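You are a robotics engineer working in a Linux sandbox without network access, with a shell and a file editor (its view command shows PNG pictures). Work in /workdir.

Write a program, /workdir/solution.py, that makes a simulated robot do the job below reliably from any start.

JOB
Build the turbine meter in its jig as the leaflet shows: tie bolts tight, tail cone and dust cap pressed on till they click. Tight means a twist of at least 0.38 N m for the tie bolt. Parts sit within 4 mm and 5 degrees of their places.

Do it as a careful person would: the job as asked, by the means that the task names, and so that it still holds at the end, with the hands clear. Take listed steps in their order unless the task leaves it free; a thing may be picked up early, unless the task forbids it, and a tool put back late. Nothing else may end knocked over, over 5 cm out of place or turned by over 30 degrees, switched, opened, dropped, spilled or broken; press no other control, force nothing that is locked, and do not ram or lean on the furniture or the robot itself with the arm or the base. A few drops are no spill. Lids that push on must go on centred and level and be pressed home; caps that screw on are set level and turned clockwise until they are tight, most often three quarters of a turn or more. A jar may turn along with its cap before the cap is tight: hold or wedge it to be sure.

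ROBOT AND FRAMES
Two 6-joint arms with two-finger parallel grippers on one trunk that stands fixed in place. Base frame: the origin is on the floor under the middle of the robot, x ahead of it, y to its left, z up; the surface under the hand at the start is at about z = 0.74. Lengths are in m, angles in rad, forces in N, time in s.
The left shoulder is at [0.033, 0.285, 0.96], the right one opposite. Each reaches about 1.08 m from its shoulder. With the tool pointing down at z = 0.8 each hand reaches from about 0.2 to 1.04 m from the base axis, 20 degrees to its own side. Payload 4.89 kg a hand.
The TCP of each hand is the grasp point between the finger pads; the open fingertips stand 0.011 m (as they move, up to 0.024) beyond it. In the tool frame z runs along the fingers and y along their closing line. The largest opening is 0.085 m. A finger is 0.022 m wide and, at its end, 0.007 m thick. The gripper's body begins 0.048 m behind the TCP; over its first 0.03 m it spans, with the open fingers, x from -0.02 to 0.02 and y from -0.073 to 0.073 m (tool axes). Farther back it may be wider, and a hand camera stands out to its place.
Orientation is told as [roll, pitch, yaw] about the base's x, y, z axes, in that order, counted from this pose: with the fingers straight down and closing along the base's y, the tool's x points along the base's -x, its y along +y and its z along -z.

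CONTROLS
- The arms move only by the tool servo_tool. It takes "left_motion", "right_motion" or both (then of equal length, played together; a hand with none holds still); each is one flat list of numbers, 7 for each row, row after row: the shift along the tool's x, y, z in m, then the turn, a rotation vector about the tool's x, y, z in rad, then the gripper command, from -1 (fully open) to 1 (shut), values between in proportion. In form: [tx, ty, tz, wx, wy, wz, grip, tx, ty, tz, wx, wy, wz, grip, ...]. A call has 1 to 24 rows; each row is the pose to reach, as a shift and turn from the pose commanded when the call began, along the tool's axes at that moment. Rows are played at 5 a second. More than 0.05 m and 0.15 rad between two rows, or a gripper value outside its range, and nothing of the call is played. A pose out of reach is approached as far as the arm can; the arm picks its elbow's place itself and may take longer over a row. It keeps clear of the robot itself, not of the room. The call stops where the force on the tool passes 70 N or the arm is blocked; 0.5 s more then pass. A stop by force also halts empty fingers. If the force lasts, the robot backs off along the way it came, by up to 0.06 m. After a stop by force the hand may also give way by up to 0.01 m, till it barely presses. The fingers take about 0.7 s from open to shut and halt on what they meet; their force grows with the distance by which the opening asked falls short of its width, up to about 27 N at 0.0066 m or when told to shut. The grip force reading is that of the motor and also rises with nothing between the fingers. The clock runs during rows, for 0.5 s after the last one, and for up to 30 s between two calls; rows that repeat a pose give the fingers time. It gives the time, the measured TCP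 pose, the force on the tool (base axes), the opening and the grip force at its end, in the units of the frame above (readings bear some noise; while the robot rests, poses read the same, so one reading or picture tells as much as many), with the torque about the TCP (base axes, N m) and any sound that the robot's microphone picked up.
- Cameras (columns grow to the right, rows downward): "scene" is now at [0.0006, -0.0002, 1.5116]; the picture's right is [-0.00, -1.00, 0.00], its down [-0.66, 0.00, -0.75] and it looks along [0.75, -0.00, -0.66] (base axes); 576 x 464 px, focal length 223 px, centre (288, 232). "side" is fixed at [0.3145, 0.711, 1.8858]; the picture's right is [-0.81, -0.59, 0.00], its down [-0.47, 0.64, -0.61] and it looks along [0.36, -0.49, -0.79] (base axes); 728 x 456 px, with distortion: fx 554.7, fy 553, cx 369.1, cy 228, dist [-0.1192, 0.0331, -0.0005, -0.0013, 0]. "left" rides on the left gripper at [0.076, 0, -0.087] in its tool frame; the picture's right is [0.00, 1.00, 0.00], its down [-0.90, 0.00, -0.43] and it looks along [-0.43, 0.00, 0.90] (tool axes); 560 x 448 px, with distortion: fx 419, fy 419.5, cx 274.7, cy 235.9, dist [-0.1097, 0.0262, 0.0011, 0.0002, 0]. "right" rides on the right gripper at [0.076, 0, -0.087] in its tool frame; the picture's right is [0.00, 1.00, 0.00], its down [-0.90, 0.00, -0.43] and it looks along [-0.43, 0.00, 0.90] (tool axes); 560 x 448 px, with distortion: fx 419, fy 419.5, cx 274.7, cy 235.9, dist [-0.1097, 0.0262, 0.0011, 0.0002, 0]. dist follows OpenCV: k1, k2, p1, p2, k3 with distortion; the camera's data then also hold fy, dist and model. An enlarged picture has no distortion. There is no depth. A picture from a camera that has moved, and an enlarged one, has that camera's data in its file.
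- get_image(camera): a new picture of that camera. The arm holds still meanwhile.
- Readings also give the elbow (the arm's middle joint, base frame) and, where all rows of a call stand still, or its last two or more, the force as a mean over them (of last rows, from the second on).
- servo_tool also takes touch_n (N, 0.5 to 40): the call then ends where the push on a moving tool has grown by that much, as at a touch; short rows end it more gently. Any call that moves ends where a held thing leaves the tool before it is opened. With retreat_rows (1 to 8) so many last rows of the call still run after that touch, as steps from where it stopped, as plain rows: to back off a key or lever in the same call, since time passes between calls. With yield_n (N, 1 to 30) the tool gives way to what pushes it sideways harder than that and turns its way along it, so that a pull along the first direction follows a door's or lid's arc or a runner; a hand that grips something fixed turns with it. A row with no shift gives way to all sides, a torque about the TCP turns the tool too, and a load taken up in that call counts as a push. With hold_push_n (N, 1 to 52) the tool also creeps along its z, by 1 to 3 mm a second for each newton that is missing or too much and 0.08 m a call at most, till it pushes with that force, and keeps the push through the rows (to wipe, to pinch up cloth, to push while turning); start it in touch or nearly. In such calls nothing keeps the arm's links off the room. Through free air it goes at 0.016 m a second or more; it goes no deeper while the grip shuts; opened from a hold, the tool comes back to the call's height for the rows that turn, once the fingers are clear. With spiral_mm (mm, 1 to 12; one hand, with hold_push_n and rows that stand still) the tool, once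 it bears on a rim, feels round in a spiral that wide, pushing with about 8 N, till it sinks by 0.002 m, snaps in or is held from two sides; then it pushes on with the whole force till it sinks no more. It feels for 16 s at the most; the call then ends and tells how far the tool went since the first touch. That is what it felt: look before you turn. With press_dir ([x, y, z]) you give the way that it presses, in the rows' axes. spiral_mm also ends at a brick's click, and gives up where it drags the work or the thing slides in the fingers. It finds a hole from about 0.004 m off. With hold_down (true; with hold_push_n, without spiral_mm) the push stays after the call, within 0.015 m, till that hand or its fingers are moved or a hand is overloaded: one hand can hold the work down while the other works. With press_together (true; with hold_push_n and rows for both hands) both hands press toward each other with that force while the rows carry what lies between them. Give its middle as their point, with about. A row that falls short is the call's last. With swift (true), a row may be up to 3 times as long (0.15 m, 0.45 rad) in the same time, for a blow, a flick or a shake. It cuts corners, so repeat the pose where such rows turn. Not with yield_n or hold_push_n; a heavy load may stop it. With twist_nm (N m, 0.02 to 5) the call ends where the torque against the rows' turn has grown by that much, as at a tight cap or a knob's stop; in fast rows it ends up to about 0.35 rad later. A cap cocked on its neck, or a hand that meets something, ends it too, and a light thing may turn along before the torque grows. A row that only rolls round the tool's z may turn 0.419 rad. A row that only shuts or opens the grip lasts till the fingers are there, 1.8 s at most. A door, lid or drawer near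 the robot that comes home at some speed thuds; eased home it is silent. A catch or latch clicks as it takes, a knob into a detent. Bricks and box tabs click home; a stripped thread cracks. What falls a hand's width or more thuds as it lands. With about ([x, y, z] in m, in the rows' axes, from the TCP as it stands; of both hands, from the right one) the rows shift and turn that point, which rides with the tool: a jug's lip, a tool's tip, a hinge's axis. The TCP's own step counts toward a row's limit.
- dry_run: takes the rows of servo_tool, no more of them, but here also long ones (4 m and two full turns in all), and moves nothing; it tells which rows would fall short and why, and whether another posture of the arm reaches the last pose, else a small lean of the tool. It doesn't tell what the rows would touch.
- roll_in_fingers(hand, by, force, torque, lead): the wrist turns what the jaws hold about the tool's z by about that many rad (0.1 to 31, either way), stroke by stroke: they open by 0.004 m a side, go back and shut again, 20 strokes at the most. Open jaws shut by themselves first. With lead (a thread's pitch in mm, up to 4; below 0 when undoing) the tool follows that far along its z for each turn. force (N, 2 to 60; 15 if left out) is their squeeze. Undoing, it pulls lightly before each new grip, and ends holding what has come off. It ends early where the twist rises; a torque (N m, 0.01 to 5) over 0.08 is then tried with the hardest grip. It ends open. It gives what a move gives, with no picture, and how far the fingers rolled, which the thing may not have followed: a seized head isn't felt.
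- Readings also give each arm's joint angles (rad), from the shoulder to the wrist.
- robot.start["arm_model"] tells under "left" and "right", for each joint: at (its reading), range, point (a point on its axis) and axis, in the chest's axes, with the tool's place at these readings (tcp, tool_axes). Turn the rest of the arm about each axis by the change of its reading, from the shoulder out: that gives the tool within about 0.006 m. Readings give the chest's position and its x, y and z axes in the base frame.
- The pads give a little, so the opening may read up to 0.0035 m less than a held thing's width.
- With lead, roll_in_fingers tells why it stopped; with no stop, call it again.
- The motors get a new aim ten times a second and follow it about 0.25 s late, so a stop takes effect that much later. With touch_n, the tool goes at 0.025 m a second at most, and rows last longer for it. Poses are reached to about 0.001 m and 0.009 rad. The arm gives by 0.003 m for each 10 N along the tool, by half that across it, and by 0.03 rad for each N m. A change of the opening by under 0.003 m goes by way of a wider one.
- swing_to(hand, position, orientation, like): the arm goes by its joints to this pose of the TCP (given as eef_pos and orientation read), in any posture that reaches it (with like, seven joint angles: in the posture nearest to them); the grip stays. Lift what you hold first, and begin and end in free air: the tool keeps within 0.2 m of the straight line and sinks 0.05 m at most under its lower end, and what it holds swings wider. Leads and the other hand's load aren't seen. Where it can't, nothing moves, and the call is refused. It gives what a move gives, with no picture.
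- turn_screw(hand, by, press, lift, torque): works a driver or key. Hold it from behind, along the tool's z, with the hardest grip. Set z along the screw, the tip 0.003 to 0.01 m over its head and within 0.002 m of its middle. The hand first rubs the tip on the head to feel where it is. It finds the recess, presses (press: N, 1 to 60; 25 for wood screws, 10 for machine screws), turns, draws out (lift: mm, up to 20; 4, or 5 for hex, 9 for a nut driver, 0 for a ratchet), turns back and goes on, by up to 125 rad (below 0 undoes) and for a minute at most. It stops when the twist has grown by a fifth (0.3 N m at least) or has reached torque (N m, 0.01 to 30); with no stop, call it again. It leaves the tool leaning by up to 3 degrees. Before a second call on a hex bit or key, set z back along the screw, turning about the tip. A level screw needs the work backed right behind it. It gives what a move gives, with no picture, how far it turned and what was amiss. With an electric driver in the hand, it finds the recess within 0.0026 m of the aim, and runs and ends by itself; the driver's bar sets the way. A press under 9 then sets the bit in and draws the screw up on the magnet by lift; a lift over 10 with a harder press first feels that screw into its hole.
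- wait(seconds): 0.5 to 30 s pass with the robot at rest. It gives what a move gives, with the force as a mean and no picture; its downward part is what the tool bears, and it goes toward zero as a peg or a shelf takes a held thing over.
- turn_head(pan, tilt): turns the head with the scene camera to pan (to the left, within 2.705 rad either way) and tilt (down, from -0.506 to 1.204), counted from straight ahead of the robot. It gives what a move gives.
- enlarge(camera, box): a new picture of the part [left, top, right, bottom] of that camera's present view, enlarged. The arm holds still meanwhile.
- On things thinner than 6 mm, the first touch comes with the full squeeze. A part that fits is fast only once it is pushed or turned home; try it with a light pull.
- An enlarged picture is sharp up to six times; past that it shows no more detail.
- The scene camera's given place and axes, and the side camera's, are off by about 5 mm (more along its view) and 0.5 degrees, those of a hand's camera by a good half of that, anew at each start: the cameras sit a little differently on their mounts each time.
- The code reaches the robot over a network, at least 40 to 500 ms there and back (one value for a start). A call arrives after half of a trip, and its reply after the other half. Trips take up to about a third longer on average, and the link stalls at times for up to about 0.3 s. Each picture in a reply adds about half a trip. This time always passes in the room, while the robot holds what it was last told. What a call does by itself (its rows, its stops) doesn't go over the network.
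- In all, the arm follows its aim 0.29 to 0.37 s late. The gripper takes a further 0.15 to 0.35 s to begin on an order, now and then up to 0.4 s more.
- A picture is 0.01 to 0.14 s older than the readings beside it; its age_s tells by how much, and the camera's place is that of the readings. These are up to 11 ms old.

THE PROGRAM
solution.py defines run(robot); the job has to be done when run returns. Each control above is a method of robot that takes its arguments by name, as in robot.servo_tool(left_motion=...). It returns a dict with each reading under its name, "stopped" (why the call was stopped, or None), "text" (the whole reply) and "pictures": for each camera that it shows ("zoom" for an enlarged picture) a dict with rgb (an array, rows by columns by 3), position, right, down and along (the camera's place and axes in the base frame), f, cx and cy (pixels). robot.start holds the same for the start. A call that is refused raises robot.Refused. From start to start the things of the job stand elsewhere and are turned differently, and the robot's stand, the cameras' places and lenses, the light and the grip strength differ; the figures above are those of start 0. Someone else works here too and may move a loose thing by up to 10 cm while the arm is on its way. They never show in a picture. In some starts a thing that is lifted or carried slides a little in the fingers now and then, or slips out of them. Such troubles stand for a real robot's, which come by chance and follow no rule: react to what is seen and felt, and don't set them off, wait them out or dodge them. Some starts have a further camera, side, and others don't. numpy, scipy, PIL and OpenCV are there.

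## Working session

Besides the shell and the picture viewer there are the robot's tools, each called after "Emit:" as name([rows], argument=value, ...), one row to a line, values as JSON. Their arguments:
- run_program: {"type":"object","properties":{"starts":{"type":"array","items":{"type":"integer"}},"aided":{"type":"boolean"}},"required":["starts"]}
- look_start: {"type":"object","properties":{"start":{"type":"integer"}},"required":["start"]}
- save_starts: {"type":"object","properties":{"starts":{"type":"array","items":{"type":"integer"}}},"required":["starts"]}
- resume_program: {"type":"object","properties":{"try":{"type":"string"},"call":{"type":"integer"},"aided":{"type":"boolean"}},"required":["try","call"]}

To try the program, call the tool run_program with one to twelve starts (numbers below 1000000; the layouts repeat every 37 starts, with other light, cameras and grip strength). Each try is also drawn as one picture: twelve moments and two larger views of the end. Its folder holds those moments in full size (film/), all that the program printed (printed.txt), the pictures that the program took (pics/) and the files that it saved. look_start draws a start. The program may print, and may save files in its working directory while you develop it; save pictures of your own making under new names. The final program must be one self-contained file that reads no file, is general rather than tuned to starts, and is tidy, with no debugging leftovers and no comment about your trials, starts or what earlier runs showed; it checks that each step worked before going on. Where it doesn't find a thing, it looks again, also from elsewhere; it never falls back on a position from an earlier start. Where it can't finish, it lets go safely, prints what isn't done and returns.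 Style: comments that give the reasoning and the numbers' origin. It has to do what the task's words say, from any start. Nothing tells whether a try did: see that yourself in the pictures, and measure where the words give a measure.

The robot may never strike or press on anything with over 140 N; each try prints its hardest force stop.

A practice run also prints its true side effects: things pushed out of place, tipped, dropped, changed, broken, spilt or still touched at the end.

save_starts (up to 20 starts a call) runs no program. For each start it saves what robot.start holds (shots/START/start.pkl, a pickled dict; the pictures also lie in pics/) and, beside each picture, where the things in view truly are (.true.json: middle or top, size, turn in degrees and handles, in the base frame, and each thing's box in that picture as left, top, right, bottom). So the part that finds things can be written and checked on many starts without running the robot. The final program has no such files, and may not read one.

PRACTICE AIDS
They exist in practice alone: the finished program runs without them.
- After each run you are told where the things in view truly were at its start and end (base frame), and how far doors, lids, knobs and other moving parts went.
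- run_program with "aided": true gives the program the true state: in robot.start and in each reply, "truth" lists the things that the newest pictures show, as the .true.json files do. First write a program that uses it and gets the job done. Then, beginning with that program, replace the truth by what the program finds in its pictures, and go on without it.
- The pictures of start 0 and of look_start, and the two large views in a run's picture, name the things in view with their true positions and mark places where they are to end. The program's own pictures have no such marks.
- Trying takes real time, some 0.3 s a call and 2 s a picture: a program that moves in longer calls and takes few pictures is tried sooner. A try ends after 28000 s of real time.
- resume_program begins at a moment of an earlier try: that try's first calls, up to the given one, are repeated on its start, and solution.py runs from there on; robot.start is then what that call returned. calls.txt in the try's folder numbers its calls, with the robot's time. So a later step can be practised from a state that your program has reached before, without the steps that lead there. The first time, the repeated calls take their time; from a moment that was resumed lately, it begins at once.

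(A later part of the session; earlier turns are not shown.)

```bash
cd /workdir && ls && ls runs | tail -5 && wc -l src/*.py solution.py && cat dev/t7.py && cat dev/common.py && cat dev/log.py
```

```text
dev
pics
runs
shots
solution.py
src
start0
016_start5
016_start6
016_start7
016_start8
016_start9
   122 src/a_head.py
   219 src/b_shapes.py
   252 src/c_vision.py
   223 src/d_hand.py
   121 src/e_board.py
   331 src/e_parts.py
   377 src/f_bench.py
   245 src/g_hands.py
   229 src/h_key.py
    91 src/i_job.py
  2388 solution.py
  4598 total

def run(robot):
    s = which(robot)
    robot = Limited(robot); robot.limit = 2300 if s in (5, 6, 8) else 2800
    job = Job(robot)
    def attempt(step):
        try:
            step()
        except (Stuck, Trouble) as e:
            note("FAILED", e)
    def action():
        steps = job.steps()
        if s in (0, 2, 4):
            steps[-3] = "tighten twice", lambda: job.tighten(job.part("hex key"), job.fitted(BOLT) * 2, job.fitted(FLANGE)[0])
        if s in (5, 6):
            for what, step in steps[:16]:
                note("STEP", what); step()
            k = 1 if s == 5 else -1
            key = job.part("hex key")
            DROPS["hex key"] = [((-120, 130, 0), 0)]
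            attempt(lambda: job.stand_key(job.arms[1], key, shifted(key.grasp(np.pi, SLANT), UP * 4 * MM)))
            attempt(job.put_key_back)
            for (what, step), drop in zip(steps[16:19], [((-70, 130, 0), 8 * k), ((-60, 100, 0), 0), ((-60, 120, 0), -8 * k)]):
                DROPS["tie bolt"] = [drop]
                note("STEP", what); attempt(step)
            DROPS["dust cap"] = [((0, 0, 60), 20)]
            attempt(steps[-2][1])
            DROPS["hex key"] = [None, ((-70, 100, 0), 0)]
            attempt(lambda: job.stand_key(job.arms[1], key, shifted(key.grasp(np.pi, SLANT), UP * 4 * MM)))
            attempt(job.put_key_back)
        elif s == 8:
            job.find_jig(); job.survey()
            for name in ("tail cone", "flow straightener", "inlet spool", "bearing", "clear housing", "rotor", "shaft carrier", "outlet flange", "pick-up collar"):
                part = job.part(name); note("STEP", name)
                spot = job.free_spots(part)[0]
                shift = job.board[:3, :3].T @ (spot - part.frame)[:3, 3] / MM
                DROPS[name] = [((*shift[:2], 0), 40)]
                attempt(lambda: job.deliver(part, turns(spot), [], 3 * MM, ROUGH))
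        else:
            for what, step in steps:
                note("STEP", what); step()
        job.withdraw()
    guarded(job, action)

STARTS = {0.5278: 0, 0.5741: 1, 0.5431: 2, 0.5586: 3, 0.5105: 4, 0.6767: 5, 0.5511: 6, 0.6919: 7, 0.6179: 8, 0.6212: 9, 0.664: 10, 0.6204: 11}
def which(robot):
    x = robot.start["left_eef_pos"][0]
    return STARTS[min(STARTS, key=lambda k: abs(k - x))]
class Timeout(Exception): pass
class Limited(Counting):
    limit = 1e9
    def __getattr__(self, name):
        if STATE.get("clock", 0) > self.limit and name not in ("start", "Refused"): raise Timeout("time")
        return Counting.__getattr__(self, name)
def print(*a):
    pass
import builtins, traceback
def guarded(job, action):
    try:
        action()
        builtins.print("done", int(STATE.get("clock", 0)))
    except Exception as e:
        note("END", traceback.format_exc()[-900:])
        builtins.print(type(e).__name__, str(e)[:80], int(STATE.get("clock", 0)))
    finally:
        save_log(job)

DROPS = {}
_pick = Hands.pick
def _dropping_pick(self, part, goal, stances=None):
    grasp = _pick(self, part, goal, stances)
    if DROPS.get(part.name) and DROPS[part.name][0] is None:
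        DROPS[part.name].pop(0)
    elif DROPS.get(part.name):
        arm = grasp.arm
        shift, tilt = DROPS[part.name].pop(0)
        goal = shifted(arm.aim, self.board[:3, :3] @ (np.array(shift) * MM))
        goal = max((nudged(goal, np.r_[0, 0, 0, goal[:3, 1] * each * DEG], goal[:3, 3]) for each in ([tilt, -tilt] if tilt > 30 else [tilt])), key=lambda g: min(arm.posture(g)[0], 0.01) + 0.001 * g[2, 0])
        self.travel(arm, goal, below=max(0.025, np.linalg.norm(grasp.hold[:3, 3]))); arm.grip(part.width + 5 * MM); arm.grip(0)
        note("FORCED DROP", part.name)
        self.mind(arm, part)
    return grasp
Hands.pick = _dropping_pick

def bare_bolt(job, angle, strokes=2):
    """Set a bolt in the bare base and start it by the fingers."""
    bolt = job.part("tie bolt")
    frame = job.board @ pose(about_z(angle) @ [BOLT_CIRCLE, 0, BOLT_START])
    goal = job.goal(bolt, turns(frame), job.stack, 3 * MM)
    stances = [(0, bolt.grasp(y * DEG, 24 * DEG)) for y in range(0, 360, 15)]
    grasp = job.bring(job.pick(bolt, goal, stances), bolt, goal)
    job.aim(grasp, goal)
    note("sunk", job.sink(grasp, bolt, goal, False))
    arm, hold, _, seat = grasp
    ok = lambda a: arm.strain(spun(seat, a) @ hold, UP * 0.01) < 1.2
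    first = last = now = 0.0
    while first < 1.5 and ok(first + 0.1): first += 0.1
    while last > -1.5 and ok(last - 0.1): last -= 0.1
    for k in range(strokes):
        base = shifted(seat, UP * ((arm.tool @ inverse(hold))[2, 3] - seat[2, 3]))
        arm.aim = spun(base, now) @ hold
        arm.press([spun(base, a) @ hold for a in np.linspace(now, last, 2 + int((now - last) / 0.12))[1:]], 3)
        note("finger", (inverse(job.board) @ arm.tool @ inverse(hold)), arm.force)
        if k == strokes - 1: break
        arm.aim = arm.tool
        arm.grip(0.021)
        base = shifted(seat, UP * ((arm.tool @ inverse(hold))[2, 3] - seat[2, 3]))
        arm.play([spun(base, a) @ hold for a in np.linspace(last, first, 2 + int((first - last) / 0.12))[1:]])
        arm.steer(spun(base, first) @ hold)
        arm.grip(0)
        now = first
    seat = shifted(seat, UP * ((arm.tool @ inverse(hold))[2, 3] - seat[2, 3]))
    arm.aim = arm.tool
    arm.grip(0.021)
    arm.move(shifted(arm.aim, UP * RETREAT))
    job.check(arm, bolt, seat, 4 * MM)
    if bolt.frame is None: bolt.frame = seat
    job.loose.remove(bolt); job.stack.append(bolt)
    return bolt


# ---- development aids
import pickle, time
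np.set_printoptions(suppress=True, precision=2, linewidth=200)
LOG = {"views": [], "events": [], "moves": [], "lines": []}
STATE = {}
SHAPE_NAMES = {id(v): k for k, v in list(globals().items()) if isinstance(v, Shape)}
_look, _take = Arm.look, Arm.take
def _logged_look(self, *a, **k):
    v = _look(self, *a, **k)
    LOG["views"].append(dict(side=self.side, jpg=cv2.imencode(".png", v.rgb[..., ::-1])[1], f=v.f, centre=v.centre, tool=v.tool,
                             opening=v.opening, mount=self.mount, clock=self.reply["clock"]))
    v.number = len(LOG["views"]) - 1
    return v
def _logged_take(self, reply, *a, **k):
    _take(self, reply, *a, **k)
    STATE["clock"] = reply["clock"]
    LOG["moves"].append(dict(side=self.side, goal=a[0] if a else None, tool=self.tool, joints=self.read("joint angles"), force=self.force,
                             moment=self.read("moment"), opening=self.opening, text=reply["text"], clock=reply["clock"], stopped=reply["stopped"]))
Arm.look, Arm.take = _logged_look, _logged_take
def _fmt(x):
    if isinstance(x, np.ndarray) and x.shape == (4, 4):
        up = x if x[2, 2] > 0 else x @ pose(axes=TOOL_DOWN)
        return "(%.1f %.1f %.1f l%.1f y%.0f)" % (*x[:3, 3] * 1000, lean_of(up) / DEG, yaw_of(up) / DEG)
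    if isinstance(x, np.ndarray) and x.ndim == 0:
        x = float(x)
    if isinstance(x, (np.ndarray, tuple, list)):
        return "[" + " ".join(_fmt(y) for y in x) + "]"
    if isinstance(x, (float, np.floating)):
        return "%.2f" % x
    return str(x).replace("\n", " | ")
def note(*a, view=None, shape=None, fit=None, guess=None):
    if a[0] == "#": return
    line = "%5.0f " % STATE.get("clock", 0) + " ".join(_fmt(x) for x in a)
    if view is not None:
        line += " #%d" % view.number
        LOG["events"].append(dict(camera=view.camera, hands=view.hands, what=a[0], name=a[1], view=view.number, shape=SHAPE_NAMES.get(id(shape)), fit=fit, line=line, guess=guess,
                                  screens=[(SHAPE_NAMES[id(t.shape)], t.frame) for t in view.screens]))
    LOG["lines"].append(line)
def save_log(job=None):
    if job is not None and job.board is not None:
        LOG["board"] = job.board
        LOG["mounts"] = {a.side: a.mount for a in job.arms}
    pickle.dump(LOG, open("log.pkl", "wb"))
    open("notes.txt", "w").write("\n".join(LOG["lines"]) + "\n")

class Counting:
    """Counts the calls, so that snapshots can be matched with calls.txt."""
    def __init__(self, robot, count=0): self._robot, self.count = robot, count
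    def __getattr__(self, name):
        thing = getattr(self._robot, name)
        if name in ("start", "Refused"): return thing
        def call(**k):
            self.count += 1
            return thing(**k)
        return call
def brief(reply):
    return " | ".join(l.split("; the commanded")[0] for l in reply["text"].split("\n") if l.strip() and not any(w in l for w in ("joints allow", "eef_pos", "orientation:", "elbow", "joint angles", "chest", "head pan", "clock", "grip_width", "grasp_force", "wrist_force", "_moment", "mean force")))
```

Emit:
run_program(starts=[0,1,2,3,4,5,6,7,8,9,10,11])

```text
start 0: the program ran to its end; ended at 1987 s after 720 calls; force stops 0; side effects: tm inlet tipped; tm inlet on the floor; tm gasket0 on the floor; tm gasket1 on the floor; tm gasket2 on the floor; tm gasket3 on the floor; picture: runs/017_start0/film.png
truly, at the start (base frame, m): green gasket middle [0.705, 0.155, 0.759], turned -90.0 degrees; green gasket middle [0.705, 0.073, 0.759], turned -90.0 degrees; green gasket middle [0.787, 0.155, 0.759], turned -90.0 degrees; green gasket middle [0.787, 0.073, 0.759], turned -90.0 degrees; inlet spool middle [0.7, 0.297, 0.768], turned 18.0 degrees; flow straightener middle [0.909, 0.137, 0.763], turned 146.0 degrees; shaft carrier middle [0.743, 0.388, 0.772], turned -89.0 degrees; ball bearing middle [0.649, 0.23, 0.748], turned -86.0 degrees; ball bearing middle [0.798, -0.136, 0.752], turned 86.0 degrees; rotor middle [0.946, -0.182, 0.755], turned -176.0 degrees; clear housing middle [0.725, -0.229, 0.778], turned -117.0 degrees; pick-up collar middle [0.687, -0.4, 0.755], turned -162.0 degrees; outlet flange middle [0.947, 0.293, 0.766], turned 29.0 degrees; tail cone middle [0.753, -0.45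, 0.749], turned -80.0 degrees; tie bolt middle [0.835, -0.28, 0.817], turned -90.0 degrees; tie bolt middle [0.835, -0.325, 0.817], turned -90.0 degrees
truly, at the end (base frame, m): green gasket middle [0.456, -0.522, 0.031], turned 104.0 degrees; green gasket middle [0.405, -0.529, 0.032], turned -82.0 degrees; green gasket middle [0.511, -0.514, 0.032], turned -133.0 degrees; green gasket middle [0.439, -0.525, 0.031], turned 97.0 degrees; inlet spool middle [0.427, -0.526, 0.032], turned -82.0 degrees; flow straightener middle [0.432, -0.526, 0.031], turned 97.0 degrees; shaft carrier middle [0.472, -0.52, 0.031], turned 98.0 degrees; ball bearing middle [0.47, -0.52, 0.031], turned 98.0 degrees; ball bearing middle [0.492, -0.517, 0.031], turned -84.0 degrees; rotor middle [0.481, -0.519, 0.031], turned 97.0 degrees; clear housing middle [0.488, -0.518, 0.032], turned -135.0 degrees; pick-up collar middle [0.503, -0.507, 0.037], turned -82.0 degrees; outlet flange middle [0.529, -0.501, 0.028], turned -74.0 degrees; tail cone middle [0.505, -0.515, 0.031], turned -82.0 degrees; tie bolt middle [0.469, -0.557, 0.012], turned -83.0 degrees; tie bolt middle [0.466, -0.483, 0.011], turned -74.0 degrees
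Stuck the hex key can't be found 1986

start 1: the program ran to its end; ended at 2569 s after 969 calls; force stops 0; side effects: tm inlet tipped; tm inlet was pushed out of place; picture: runs/017_start1/film.png
truly, at the start (base frame, m): green gasket middle [0.755, 0.205, 0.759], turned -90.0 degrees; green gasket middle [0.755, 0.123, 0.759], turned -90.0 degrees; green gasket middle [0.837, 0.205, 0.759], turned -90.0 degrees; green gasket middle [0.837, 0.123, 0.759], turned -90.0 degrees; inlet spool middle [0.759, 0.338, 0.768], turned -109.0 degrees; flow straightener middle [0.903, -0.178, 0.763], turned -177.0 degrees; shaft carrier middle [0.846, 0.409, 0.772], turned 84.0 degrees; ball bearing middle [0.767, -0.047, 0.752], turned 65.0 degrees; ball bearing middle [0.966, -0.029, 0.752], turned -56.0 degrees; rotor middle [0.763, 0.026, 0.755], turned 3.0 degrees; clear housing middle [0.752, -0.171, 0.778], turned -102.0 degrees; pick-up collar middle [0.821, -0.303, 0.755], turned 152.0 degrees; outlet flange middle [0.956, 0.152, 0.766], turned -111.0 degrees; tail cone middle [0.812, -0.214, 0.757], turned 135.0 degrees; tie bolt middle [0.885, -0.23, 0.817], turned -90.0 degrees; tie bolt middle [0.885, -0.275, 0.817], turned -90.0 degrees
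truly, at the end (base frame, m): green gasket middle [0.777, -0.183, 0.78], turned 160.0 degrees; green gasket middle [0.795, -0.134, 0.78], turned 159.0 degrees; green gasket middle [0.758, -0.234, 0.78], turned 160.0 degrees; green gasket middle [0.783, -0.166, 0.779], turned 159.0 degrees; inlet spool middle [0.787, -0.155, 0.78], turned 159.0 degrees; flow straightener middle [0.785, -0.161, 0.779], turned 159.0 degrees; shaft carrier middle [0.771, -0.198, 0.78], turned -20.0 degrees; ball bearing middle [0.764, -0.217, 0.78], turned -20.0 degrees; ball bearing middle [0.772, -0.197, 0.78], turned -9.0 degrees; rotor middle [0.768, -0.207, 0.78], turned -20.0 degrees; clear housing middle [0.766, -0.213, 0.78], turned 160.0 degrees; pick-up collar middle [0.753, -0.221, 0.776], turned -22.0 degrees; outlet flange middle [0.76, -0.256, 0.775], turned 160.0 degrees; tail cone middle [0.76, -0.23, 0.78], turned 160.0 degrees; tie bolt middle [0.809, -0.203, 0.759], turned 159.0 degrees; tie bolt middle [0.774, -0.19, 0.823], turned -20.0 degrees
Refused row 1 steps farther than a row can; nothing moved 2568

start 2: the program ran to its end; ended at 2800 s after 1112 calls; force stops 0; side effects: tm cap is still touched; picture: runs/017_start2/film.png
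truly, at the start (base frame, m): green gasket middle [0.755, 0.105, 0.759], turned -90.0 degrees; green gasket middle [0.755, 0.023, 0.759], turned -90.0 degrees; green gasket middle [0.837, 0.105, 0.759], turned -90.0 degrees; green gasket middle [0.837, 0.023, 0.759], turned -90.0 degrees; inlet spool middle [0.922, 0.043, 0.768], turned 69.0 degrees; flow straightener middle [0.745, -0.111, 0.763], turned -39.0 degrees; shaft carrier middle [0.783, 0.291, 0.776], turned -45.0 degrees; ball bearing middle [0.961, -0.24, 0.752], turned 40.0 degrees; ball bearing middle [0.814, -0.234, 0.752], turned 122.0 degrees; rotor middle [0.88, -0.279, 0.755], turned -85.0 degrees; clear housing middle [0.725, -0.297, 0.778], turned -168.0 degrees; pick-up collar middle [0.774, -0.503, 0.747], turned -157.0 degrees; outlet flange middle [0.939, 0.29, 0.763], turned -87.0 degrees; tail cone middle [0.912, 0.102, 0.757], turned -114.0 degrees; tie bolt middle [0.885, -0.33, 0.817], turned -90.0 degrees; tie bolt middle [0.885, -0.375, 0.817], turned -90.0 degrees
truly, at the end (base frame, m): green gasket middle [0.829, -0.112, 0.826], turned -112.0 degrees; green gasket middle [0.829, -0.111, 0.774], turned -111.0 degrees; green gasket middle [0.829, -0.112, 0.88], turned -112.0 degrees; green gasket middle [0.83, -0.111, 0.808], turned -97.0 degrees; inlet spool middle [0.829, -0.111, 0.796], turned 47.0 degrees; flow straightener middle [0.829, -0.111, 0.801], turned -50.0 degrees; shaft carrier middle [0.829, -0.111, 0.842], turned -83.0 degrees; ball bearing middle [0.829, -0.112, 0.862], turned 97.0 degrees; ball bearing middle [0.829, -0.112, 0.84], turned 126.0 degrees; rotor middle [0.829, -0.112, 0.851], turned -48.0 degrees; clear housing middle [0.829, -0.112, 0.858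], turned -159.0 degrees; pick-up collar middle [0.819, -0.111, 0.845], turned -95.0 degrees; outlet flange middle [0.84, -0.113, 0.9], turned -97.0 degrees; tail cone middle [0.829, -0.111, 0.875], turned -136.0 degrees; tie bolt middle [0.872, -0.116, 0.833], turned -102.0 degrees; tie bolt middle [0.811, -0.072, 0.833], turned -70.0 degrees
Timeout time 2800

start 3: the program ran to its end; ended at 2316 s after 744 calls; force stops 0; side effects: tm inlet tipped; tm inlet was pushed out of place; picture: runs/017_start3/film.png
truly, at the start (base frame, m): green gasket middle [0.679, -0.318, 0.759], turned -135.0 degrees; green gasket middle [0.621, -0.376, 0.759], turned -135.0 degrees; green gasket middle [0.737, -0.376, 0.759], turned -135.0 degrees; green gasket middle [0.679, -0.434, 0.759], turned -135.0 degrees; inlet spool middle [0.726, -0.221, 0.768], turned 46.0 degrees; flow straightener middle [0.782, -0.479, 0.763], turned 136.0 degrees; shaft carrier middle [0.818, -0.275, 0.78], turned -19.0 degrees; ball bearing middle [0.424, -0.511, 0.752], turned 68.0 degrees; ball bearing middle [0.362, -0.545, 0.744], turned -64.0 degrees; rotor middle [0.548, -0.457, 0.755], turned 81.0 degrees; clear housing middle [0.285, -0.83, 0.77], turned 70.0 degrees; pick-up collar middle [0.274, -0.667, 0.755], turned 118.0 degrees; outlet flange middle [0.881, -0.353, 0.766], turned 130.0 degrees; tail cone middle [0.578, -0.693, 0.757], turned 1.0 degrees; tie bolt middle [0.463, -0.718, 0.817], turned -135.0 degrees; tie bolt middle [0.432, -0.749, 0.817], turned -135.0 degrees
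truly, at the end (base frame, m): green gasket middle [0.58, -0.62, 0.793], turned 18.0 degrees; green gasket middle [0.558, -0.574, 0.782], turned 22.0 degrees; green gasket middle [0.603, -0.668, 0.804], turned 22.0 degrees; green gasket middle [0.573, -0.604, 0.789], turned 22.0 degrees; inlet spool middle [0.567, -0.594, 0.787], turned -161.0 degrees; flow straightener middle [0.57, -0.598, 0.787], turned -125.0 degrees; shaft carrier middle [0.587, -0.635, 0.796], turned 87.0 degrees; ball bearing middle [0.595, -0.652, 0.8], turned -150.0 degrees; ball bearing middle [0.586, -0.633, 0.796], turned 85.0 degrees; rotor middle [0.591, -0.643, 0.798], turned -150.0 degrees; clear housing middle [0.594, -0.649, 0.8], turned -128.0 degrees; pick-up collar middle [0.589, -0.64, 0.788], turned 23.0 degrees; outlet flange middle [0.62, -0.683, 0.802], turned -137.0 degrees; tail cone middle [0.601, -0.664, 0.803], turned -161.0 degrees; tie bolt middle [0.579, -0.619, 0.836], turned 31.0 degrees; tie bolt middle [0.551, -0.646, 0.773], turned 166.0 degrees
Stuck the hex key can't be found 2315

start 4: the program ran to its end; ended at 2802 s after 1150 calls; force stops 3, the hardest at 96 N; side effects: none; picture: runs/017_start4/film.png
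truly, at the start (base frame, m): green gasket middle [0.755, 0.205, 0.759], turned -90.0 degrees; green gasket middle [0.755, 0.123, 0.759], turned -90.0 degrees; green gasket middle [0.837, 0.205, 0.759], turned -90.0 degrees; green gasket middle [0.837, 0.123, 0.759], turned -90.0 degrees; inlet spool middle [0.689, 0.288, 0.765], turned 33.0 degrees; flow straightener middle [0.99, -0.037, 0.763], turned 4.0 degrees; shaft carrier middle [0.913, 0.125, 0.78], turned 49.0 degrees; ball bearing middle [0.99, 0.216, 0.752], turned -142.0 degrees; ball bearing middle [0.822, -0.138, 0.752], turned -167.0 degrees; rotor middle [0.834, -0.227, 0.755], turned 26.0 degrees; clear housing middle [0.909, -0.421, 0.77], turned 18.0 degrees; pick-up collar middle [0.735, -0.021, 0.755], turned 60.0 degrees; outlet flange middle [0.842, 0.449, 0.758], turned -22.0 degrees; tail cone middle [0.738, -0.113, 0.757], turned 30.0 degrees; tie bolt middle [0.885, -0.23, 0.817], turned -90.0 degrees; tie bolt middle [0.885, -0.275, 0.817], turned -90.0 degrees
truly, at the end (base frame, m): green gasket middle [0.82, -0.006, 0.826], turned -103.0 degrees; green gasket middle [0.821, -0.006, 0.774], turned -104.0 degrees; green gasket middle [0.82, -0.006, 0.88], turned -103.0 degrees; green gasket middle [0.821, -0.006, 0.808], turned -89.0 degrees; inlet spool middle [0.821, -0.006, 0.796], turned 19.0 degrees; flow straightener middle [0.821, -0.006, 0.801], turned -11.0 degrees; shaft carrier middle [0.82, -0.006, 0.842], turned 32.0 degrees; ball bearing middle [0.82, -0.006, 0.862], turned -150.0 degrees; ball bearing middle [0.821, -0.006, 0.84], turned -165.0 degrees; rotor middle [0.82, -0.006, 0.851], turned 42.0 degrees; clear housing middle [0.82, -0.006, 0.858], turned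 50.0 degrees; pick-up collar middle [0.81, -0.007, 0.845], turned -88.0 degrees; outlet flange middle [0.831, -0.005, 0.9], turned -89.0 degrees; tail cone middle [0.82, -0.006, 0.875], turned 31.0 degrees; tie bolt middle [0.864, -0.006, 0.833], turned -81.0 degrees; tie bolt middle [0.799, 0.031, 0.833], turned -6.0 degrees
Timeout time 2801

start 5: the program ran to its end; ended at 1735 s after 548 calls; force stops 0; side effects: none; picture: runs/017_start5/film.png
truly, at the start (base frame, m): green gasket middle [0.755, 0.205, 0.759], turned -90.0 degrees; green gasket middle [0.755, 0.123, 0.759], turned -90.0 degrees; green gasket middle [0.837, 0.205, 0.759], turned -90.0 degrees; green gasket middle [0.837, 0.123, 0.759], turned -90.0 degrees; inlet spool middle [0.709, 0.308, 0.768], turned 98.0 degrees; flow straightener middle [0.993, 0.131, 0.763], turned -165.0 degrees; shaft carrier middle [0.924, 0.387, 0.776], turned 50.0 degrees; ball bearing middle [0.735, -0.127, 0.752], turned -44.0 degrees; ball bearing middle [0.675, -0.086, 0.744], turned -12.0 degrees; rotor middle [0.723, 0.006, 0.755], turned -66.0 degrees; clear housing middle [0.824, -0.161, 0.778], turned 142.0 degrees; pick-up collar middle [0.767, -0.291, 0.755], turned 165.0 degrees; outlet flange middle [0.94, 0.225, 0.766], turned -70.0 degrees; tail cone middle [0.983, 0.061, 0.757], turned -145.0 degrees; tie bolt middle [0.885, -0.23, 0.817], turned -90.0 degrees; tie bolt middle [0.885, -0.275, 0.817], turned -90.0 degrees
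truly, at the end (base frame, m): green gasket middle [0.836, 0.006, 0.816], turned -106.0 degrees; green gasket middle [0.835, 0.005, 0.764], turned -105.0 degrees; green gasket middle [0.836, 0.005, 0.87], turned -105.0 degrees; green gasket middle [0.835, 0.005, 0.798], turned -90.0 degrees; inlet spool middle [0.835, 0.005, 0.786], turned 83.0 degrees; flow straightener middle [0.835, 0.006, 0.791], turned -162.0 degrees; shaft carrier middle [0.836, 0.005, 0.832], turned 24.0 degrees; ball bearing middle [0.835, 0.005, 0.83], turned -30.0 degrees; ball bearing middle [0.835, 0.005, 0.852], turned 2.0 degrees; rotor middle [0.835, 0.005, 0.841], turned -81.0 degrees; clear housing middle [0.836, 0.005, 0.848], turned 142.0 degrees; pick-up collar middle [0.825, 0.005, 0.835], turned -90.0 degrees; outlet flange middle [0.846, 0.005, 0.89], turned -91.0 degrees; tail cone middle [0.836, 0.005, 0.865], turned -146.0 degrees; tie bolt middle [0.863, -0.061, 0.753], turned -54.0 degrees; tie bolt middle [0.885, -0.276, 0.817], turned -90.0 degrees
done 1734

start 6: the program ran to its end; ended at 2304 s after 732 calls; force stops 2, the hardest at 146 N; side effects: none; picture: runs/017_start6/film.png
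truly, at the start (base frame, m): green gasket middle [0.705, 0.155, 0.759], turned -90.0 degrees; green gasket middle [0.705, 0.073, 0.759], turned -90.0 degrees; green gasket middle [0.787, 0.155, 0.759], turned -90.0 degrees; green gasket middle [0.787, 0.073, 0.759], turned -90.0 degrees; inlet spool middle [0.676, 0.384, 0.76], turned 107.0 degrees; flow straightener middle [0.68, -0.076, 0.763], turned 15.0 degrees; shaft carrier middle [0.778, 0.337, 0.776], turned 80.0 degrees; ball bearing middle [0.624, 0.045, 0.744], turned 42.0 degrees; ball bearing middle [0.626, 0.141, 0.744], turned 120.0 degrees; rotor middle [0.893, -0.177, 0.755], turned 65.0 degrees; clear housing middle [0.691, -0.16, 0.778], turned 132.0 degrees; pick-up collar middle [0.716, -0.423, 0.751], turned -55.0 degrees; outlet flange middle [0.897, 0.118, 0.766], turned -23.0 degrees; tail cone middle [0.659, -0.284, 0.757], turned -176.0 degrees; tie bolt middle [0.835, -0.28, 0.817], turned -90.0 degrees; tie bolt middle [0.835, -0.325, 0.817], turned -90.0 degrees
truly, at the end (base frame, m): green gasket middle [0.775, -0.044, 0.82], turned -102.0 degrees; green gasket middle [0.783, -0.044, 0.768], turned -102.0 degrees; green gasket middle [0.767, -0.043, 0.873], turned -103.0 degrees; green gasket middle [0.778, -0.044, 0.802], turned -102.0 degrees; inlet spool middle [0.78, -0.044, 0.79], turned 64.0 degrees; flow straightener middle [0.778, -0.044, 0.795], turned 18.0 degrees; shaft carrier middle [0.773, -0.044, 0.835], turned 54.0 degrees; ball bearing middle [0.773, -0.044, 0.833], turned 36.0 degrees; ball bearing middle [0.77, -0.044, 0.855], turned 115.0 degrees; rotor middle [0.772, -0.044, 0.844], turned 85.0 degrees; clear housing middle [0.77, -0.044, 0.851], turned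 135.0 degrees; pick-up collar middle [0.762, -0.044, 0.837], turned -84.0 degrees; outlet flange middle [0.775, -0.044, 0.894], turned -90.0 degrees; tail cone middle [0.768, -0.044, 0.869], turned -156.0 degrees; tie bolt middle [0.817, -0.044, 0.84], turned -5.0 degrees; tie bolt middle [0.752, -0.007, 0.831], turned 17.0 degrees
Timeout time 2304

start 7: the program ran to its end; ended at 2647 s after 1060 calls; force stops 0; side effects: tm inlet tipped; tm inlet was pushed out of place; picture: runs/017_start7/film.png
truly, at the start (base frame, m): green gasket middle [0.705, 0.155, 0.759], turned -90.0 degrees; green gasket middle [0.705, 0.073, 0.759], turned -90.0 degrees; green gasket middle [0.787, 0.155, 0.759], turned -90.0 degrees; green gasket middle [0.787, 0.073, 0.759], turned -90.0 degrees; inlet spool middle [0.753, 0.254, 0.768], turned 113.0 degrees; flow straightener middle [0.673, 0.019, 0.763], turned -86.0 degrees; shaft carrier middle [0.633, 0.144, 0.776], turned -7.0 degrees; ball bearing middle [0.621, 0.041, 0.744], turned -69.0 degrees; ball bearing middle [0.864, -0.388, 0.752], turned -20.0 degrees; rotor middle [0.632, -0.086, 0.747], turned -70.0 degrees; clear housing middle [0.697, -0.37, 0.778], turned -121.0 degrees; pick-up collar middle [0.895, -0.48, 0.747], turned -121.0 degrees; outlet flange middle [0.897, 0.293, 0.766], turned 15.0 degrees; tail cone middle [0.624, -0.156, 0.749], turned 63.0 degrees; tie bolt middle [0.835, -0.28, 0.817], turned -90.0 degrees; tie bolt middle [0.835, -0.325, 0.817], turned -90.0 degrees
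truly, at the end (base frame, m): green gasket middle [0.754, -0.169, 0.779], turned 168.0 degrees; green gasket middle [0.766, -0.118, 0.78], turned 167.0 degrees; green gasket middle [0.742, -0.222, 0.779], turned 168.0 degrees; green gasket middle [0.758, -0.151, 0.779], turned 167.0 degrees; inlet spool middle [0.761, -0.139, 0.78], turned -13.0 degrees; flow straightener middle [0.759, -0.146, 0.779], turned 167.0 degrees; shaft carrier middle [0.75, -0.184, 0.779], turned -12.0 degrees; ball bearing middle [0.751, -0.183, 0.779], turned 166.0 degrees; ball bearing middle [0.746, -0.204, 0.779], turned 167.0 degrees; rotor middle [0.748, -0.193, 0.779], turned 166.0 degrees; clear housing middle [0.747, -0.2, 0.78], turned 169.0 degrees; pick-up collar middle [0.736, -0.204, 0.776], turned -14.0 degrees; outlet flange middle [0.738, -0.241, 0.791], turned -12.0 degrees; tail cone middle [0.743, -0.217, 0.779], turned -13.0 degrees; tie bolt middle [0.789, -0.184, 0.758], turned 20.0 degrees; tie bolt middle [0.753, -0.176, 0.823], turned 167.0 degrees
Stuck the key doesn't stay in the hand 2646

start 8: the program ran to its end; ended at 1532 s after 564 calls; force stops 0; side effects: none; picture: runs/017_start8/film.png
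truly, at the start (base frame, m): green gasket middle [0.755, 0.205, 0.759], turned -90.0 degrees; green gasket middle [0.755, 0.123, 0.759], turned -90.0 degrees; green gasket middle [0.837, 0.205, 0.759], turned -90.0 degrees; green gasket middle [0.837, 0.123, 0.759], turned -90.0 degrees; inlet spool middle [0.813, 0.376, 0.766], turned 9.0 degrees; flow straightener middle [0.909, -0.078, 0.763], turned -105.0 degrees; shaft carrier middle [0.7, 0.349, 0.778], turned -164.0 degrees; ball bearing middle [0.979, 0.211, 0.752], turned 179.0 degrees; ball bearing middle [1.013, 0.28, 0.744], turned 72.0 degrees; rotor middle [0.714, -0.363, 0.752], turned -53.0 degrees; clear housing middle [0.688, -0.224, 0.775], turned -112.0 degrees; pick-up collar middle [0.955, -0.187, 0.755], turned 70.0 degrees; outlet flange middle [0.983, 0.377, 0.765], turned -106.0 degrees; tail cone middle [0.936, -0.03, 0.757], turned -166.0 degrees; tie bolt middle [0.885, -0.23, 0.817], turned -90.0 degrees; tie bolt middle [0.885, -0.275, 0.817], turned -90.0 degrees
truly, at the end (base frame, m): green gasket middle [0.755, 0.205, 0.759], turned -90.0 degrees; green gasket middle [0.755, 0.123, 0.759], turned -90.0 degrees; green gasket middle [0.837, 0.205, 0.759], turned -90.0 degrees; green gasket middle [0.837, 0.123, 0.759], turned -90.0 degrees; inlet spool middle [0.751, -0.111, 0.768], turned -17.0 degrees; flow straightener middle [0.949, -0.064, 0.763], turned -110.0 degrees; shaft carrier middle [0.79, 0.304, 0.78], turned -174.0 degrees; ball bearing middle [0.95, 0.168, 0.752], turned 177.0 degrees; ball bearing middle [1.013, 0.28, 0.744], turned 72.0 degrees; rotor middle [0.87, -0.112, 0.755], turned -86.0 degrees; clear housing middle [0.792, -0.249, 0.778], turned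 -109.0 degrees; pick-up collar middle [0.96, -0.159, 0.755], turned 75.0 degrees; outlet flange middle [0.921, 0.302, 0.766], turned -105.0 degrees; tail cone middle [0.95, 0.074, 0.757], turned -167.0 degrees; tie bolt middle [0.885, -0.23, 0.817], turned -91.0 degrees; tie bolt middle [0.885, -0.275, 0.817], turned -90.0 degrees
done 1532

start 9: the program ran to its end; ended at 2487 s after 1037 calls; force stops 0; side effects: none; picture: runs/017_start9/film.png
truly, at the start (base frame, m): green gasket middle [0.755, 0.205, 0.759], turned -90.0 degrees; green gasket middle [0.755, 0.123, 0.759], turned -90.0 degrees; green gasket middle [0.837, 0.205, 0.759], turned -90.0 degrees; green gasket middle [0.837, 0.123, 0.759], turned -90.0 degrees; inlet spool middle [0.825, 0.388, 0.764], turned -26.0 degrees; flow straightener middle [0.747, -0.099, 0.763], turned -138.0 degrees; shaft carrier middle [0.848, 0.29, 0.78], turned 77.0 degrees; ball bearing middle [0.844, -0.231, 0.752], turned -146.0 degrees; ball bearing middle [0.673, 0.183, 0.744], turned 158.0 degrees; rotor middle [0.978, 0.04, 0.755], turned 6.0 degrees; clear housing middle [0.916, -0.418, 0.77], turned 115.0 degrees; pick-up collar middle [0.742, -0.279, 0.755], turned 103.0 degrees; outlet flange middle [0.982, 0.315, 0.766], turned -31.0 degrees; tail cone middle [1.0, 0.167, 0.757], turned 138.0 degrees; tie bolt middle [0.885, -0.23, 0.817], turned -90.0 degrees; tie bolt middle [0.885, -0.275, 0.817], turned -90.0 degrees
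truly, at the end (base frame, m): green gasket middle [0.853, 0.005, 0.823], turned -106.0 degrees; green gasket middle [0.843, 0.005, 0.772], turned -106.0 degrees; green gasket middle [0.861, 0.005, 0.877], turned -107.0 degrees; green gasket middle [0.849, 0.004, 0.806], turned -92.0 degrees; inlet spool middle [0.847, 0.005, 0.794], turned -59.0 degrees; flow straightener middle [0.848, 0.005, 0.799], turned -133.0 degrees; shaft carrier middle [0.855, 0.004, 0.839], turned 61.0 degrees; ball bearing middle [0.855, 0.004, 0.837], turned -124.0 degrees; ball bearing middle [0.858, 0.004, 0.859], turned 143.0 degrees; rotor middle [0.856, 0.004, 0.848], turned 19.0 degrees; clear housing middle [0.858, 0.004, 0.855], turned 144.0 degrees; pick-up collar middle [0.846, 0.005, 0.844], turned -93.0 degrees; outlet flange middle [0.874, 0.004, 0.895], turned -91.0 degrees; tail cone middle [0.86, 0.004, 0.872], turned 122.0 degrees; tie bolt middle [0.895, 0.004, 0.824], turned -83.0 degrees; tie bolt middle [0.833, 0.043, 0.841], turned 155.0 degrees
Stuck the key doesn't stay in the hand 2486

start 10: the program ran to its end; ended at 998 s after 346 calls; force stops 0; side effects: none; picture: runs/017_start10/film.png
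truly, at the start (base frame, m): green gasket middle [0.705, 0.105, 0.759], turned -90.0 degrees; green gasket middle [0.705, 0.023, 0.759], turned -90.0 degrees; green gasket middle [0.787, 0.105, 0.759], turned -90.0 degrees; green gasket middle [0.787, 0.023, 0.759], turned -90.0 degrees; inlet spool middle [0.786, 0.249, 0.768], turned 111.0 degrees; flow straightener middle [0.69, 0.219, 0.763], turned 88.0 degrees; shaft carrier middle [0.901, -0.047, 0.78], turned 42.0 degrees; ball bearing middle [0.625, -0.164, 0.744], turned -160.0 degrees; ball bearing middle [0.799, -0.274, 0.752], turned -75.0 degrees; rotor middle [0.723, -0.265, 0.755], turned -101.0 degrees; clear housing middle [0.806, -0.479, 0.774], turned 2.0 degrees; pick-up collar middle [0.711, -0.43, 0.755], turned -54.0 degrees; outlet flange middle [0.963, 0.223, 0.765], turned -168.0 degrees; tail cone middle [0.841, -0.182, 0.757], turned -36.0 degrees; tie bolt middle [0.835, -0.33, 0.817], turned -90.0 degrees; tie bolt middle [0.835, -0.375, 0.817], turned -90.0 degrees
truly, at the end (base frame, m): green gasket middle [0.705, 0.105, 0.759], turned -90.0 degrees; green gasket middle [0.785, -0.095, 0.764], turned -105.0 degrees; green gasket middle [0.787, 0.105, 0.759], turned -90.0 degrees; green gasket middle [0.784, -0.095, 0.798], turned -105.0 degrees; inlet spool middle [0.785, -0.095, 0.786], turned 80.0 degrees; flow straightener middle [0.785, -0.095, 0.791], turned 56.0 degrees; shaft carrier middle [0.785, -0.095, 0.832], turned 40.0 degrees; ball bearing middle [0.785, -0.095, 0.83], turned -165.0 degrees; ball bearing middle [0.799, -0.274, 0.752], turned -75.0 degrees; rotor middle [0.785, -0.095, 0.841], turned -76.0 degrees; clear housing middle [0.806, -0.479, 0.774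], turned 2.0 degrees; pick-up collar middle [0.711, -0.43, 0.755], turned -54.0 degrees; outlet flange middle [0.964, 0.223, 0.765], turned -168.0 degrees; tail cone middle [0.841, -0.182, 0.757], turned -36.0 degrees; tie bolt middle [0.835, -0.329, 0.817], turned -93.0 degrees; tie bolt middle [0.835, -0.375, 0.817], turned -90.0 degrees
Stuck the bearing doesn't get to its place 998

start 11: the program ran to its end; ended at 2674 s after 1039 calls; force stops 0; side effects: none; picture: runs/017_start11/film.png
truly, at the start (base frame, m): green gasket middle [0.705, 0.055, 0.759], turned -90.0 degrees; green gasket middle [0.705, -0.027, 0.759], turned -90.0 degrees; green gasket middle [0.787, 0.055, 0.759], turned -90.0 degrees; green gasket middle [0.787, -0.027, 0.759], turned -90.0 degrees; inlet spool middle [0.806, 0.23, 0.765], turned 176.0 degrees; flow straightener middle [0.855, -0.236, 0.763], turned 76.0 degrees; shaft carrier middle [0.887, 0.091, 0.78], turned 133.0 degrees; ball bearing middle [0.779, -0.372, 0.752], turned 151.0 degrees; ball bearing middle [0.824, 0.107, 0.752], turned 138.0 degrees; rotor middle [0.915, -0.107, 0.755], turned 88.0 degrees; clear housing middle [0.66, -0.364, 0.778], turned -170.0 degrees; pick-up collar middle [0.686, -0.489, 0.755], turned -41.0 degrees; outlet flange middle [0.938, 0.21, 0.766], turned 60.0 degrees; tail cone middle [0.69, -0.09, 0.757], turned 68.0 degrees; tie bolt middle [0.835, -0.38, 0.817], turned -90.0 degrees; tie bolt middle [0.835, -0.425, 0.817], turned -90.0 degrees
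truly, at the end (base frame, m): green gasket middle [0.786, -0.146, 0.816], turned -106.0 degrees; green gasket middle [0.785, -0.144, 0.764], turned -91.0 degrees; green gasket middle [0.786, -0.145, 0.87], turned -99.0 degrees; green gasket middle [0.786, -0.145, 0.798], turned -91.0 degrees; inlet spool middle [0.786, -0.145, 0.786], turned 146.0 degrees; flow straightener middle [0.786, -0.146, 0.791], turned 89.0 degrees; shaft carrier middle [0.786, -0.145, 0.832], turned 117.0 degrees; ball bearing middle [0.786, -0.146, 0.83], turned -149.0 degrees; ball bearing middle [0.786, -0.146, 0.852], turned 103.0 degrees; rotor middle [0.786, -0.146, 0.841], turned 87.0 degrees; clear housing middle [0.786, -0.146, 0.848], turned -147.0 degrees; pick-up collar middle [0.776, -0.146, 0.835], turned -91.0 degrees; outlet flange middle [0.781, -0.136, 0.89], turned 29.0 degrees; tail cone middle [0.786, -0.145, 0.865], turned 67.0 degrees; tie bolt middle [0.828, -0.146, 0.823], turned -66.0 degrees; tie bolt middle [0.764, -0.107, 0.823], turned -91.0 degrees
done 2673
```

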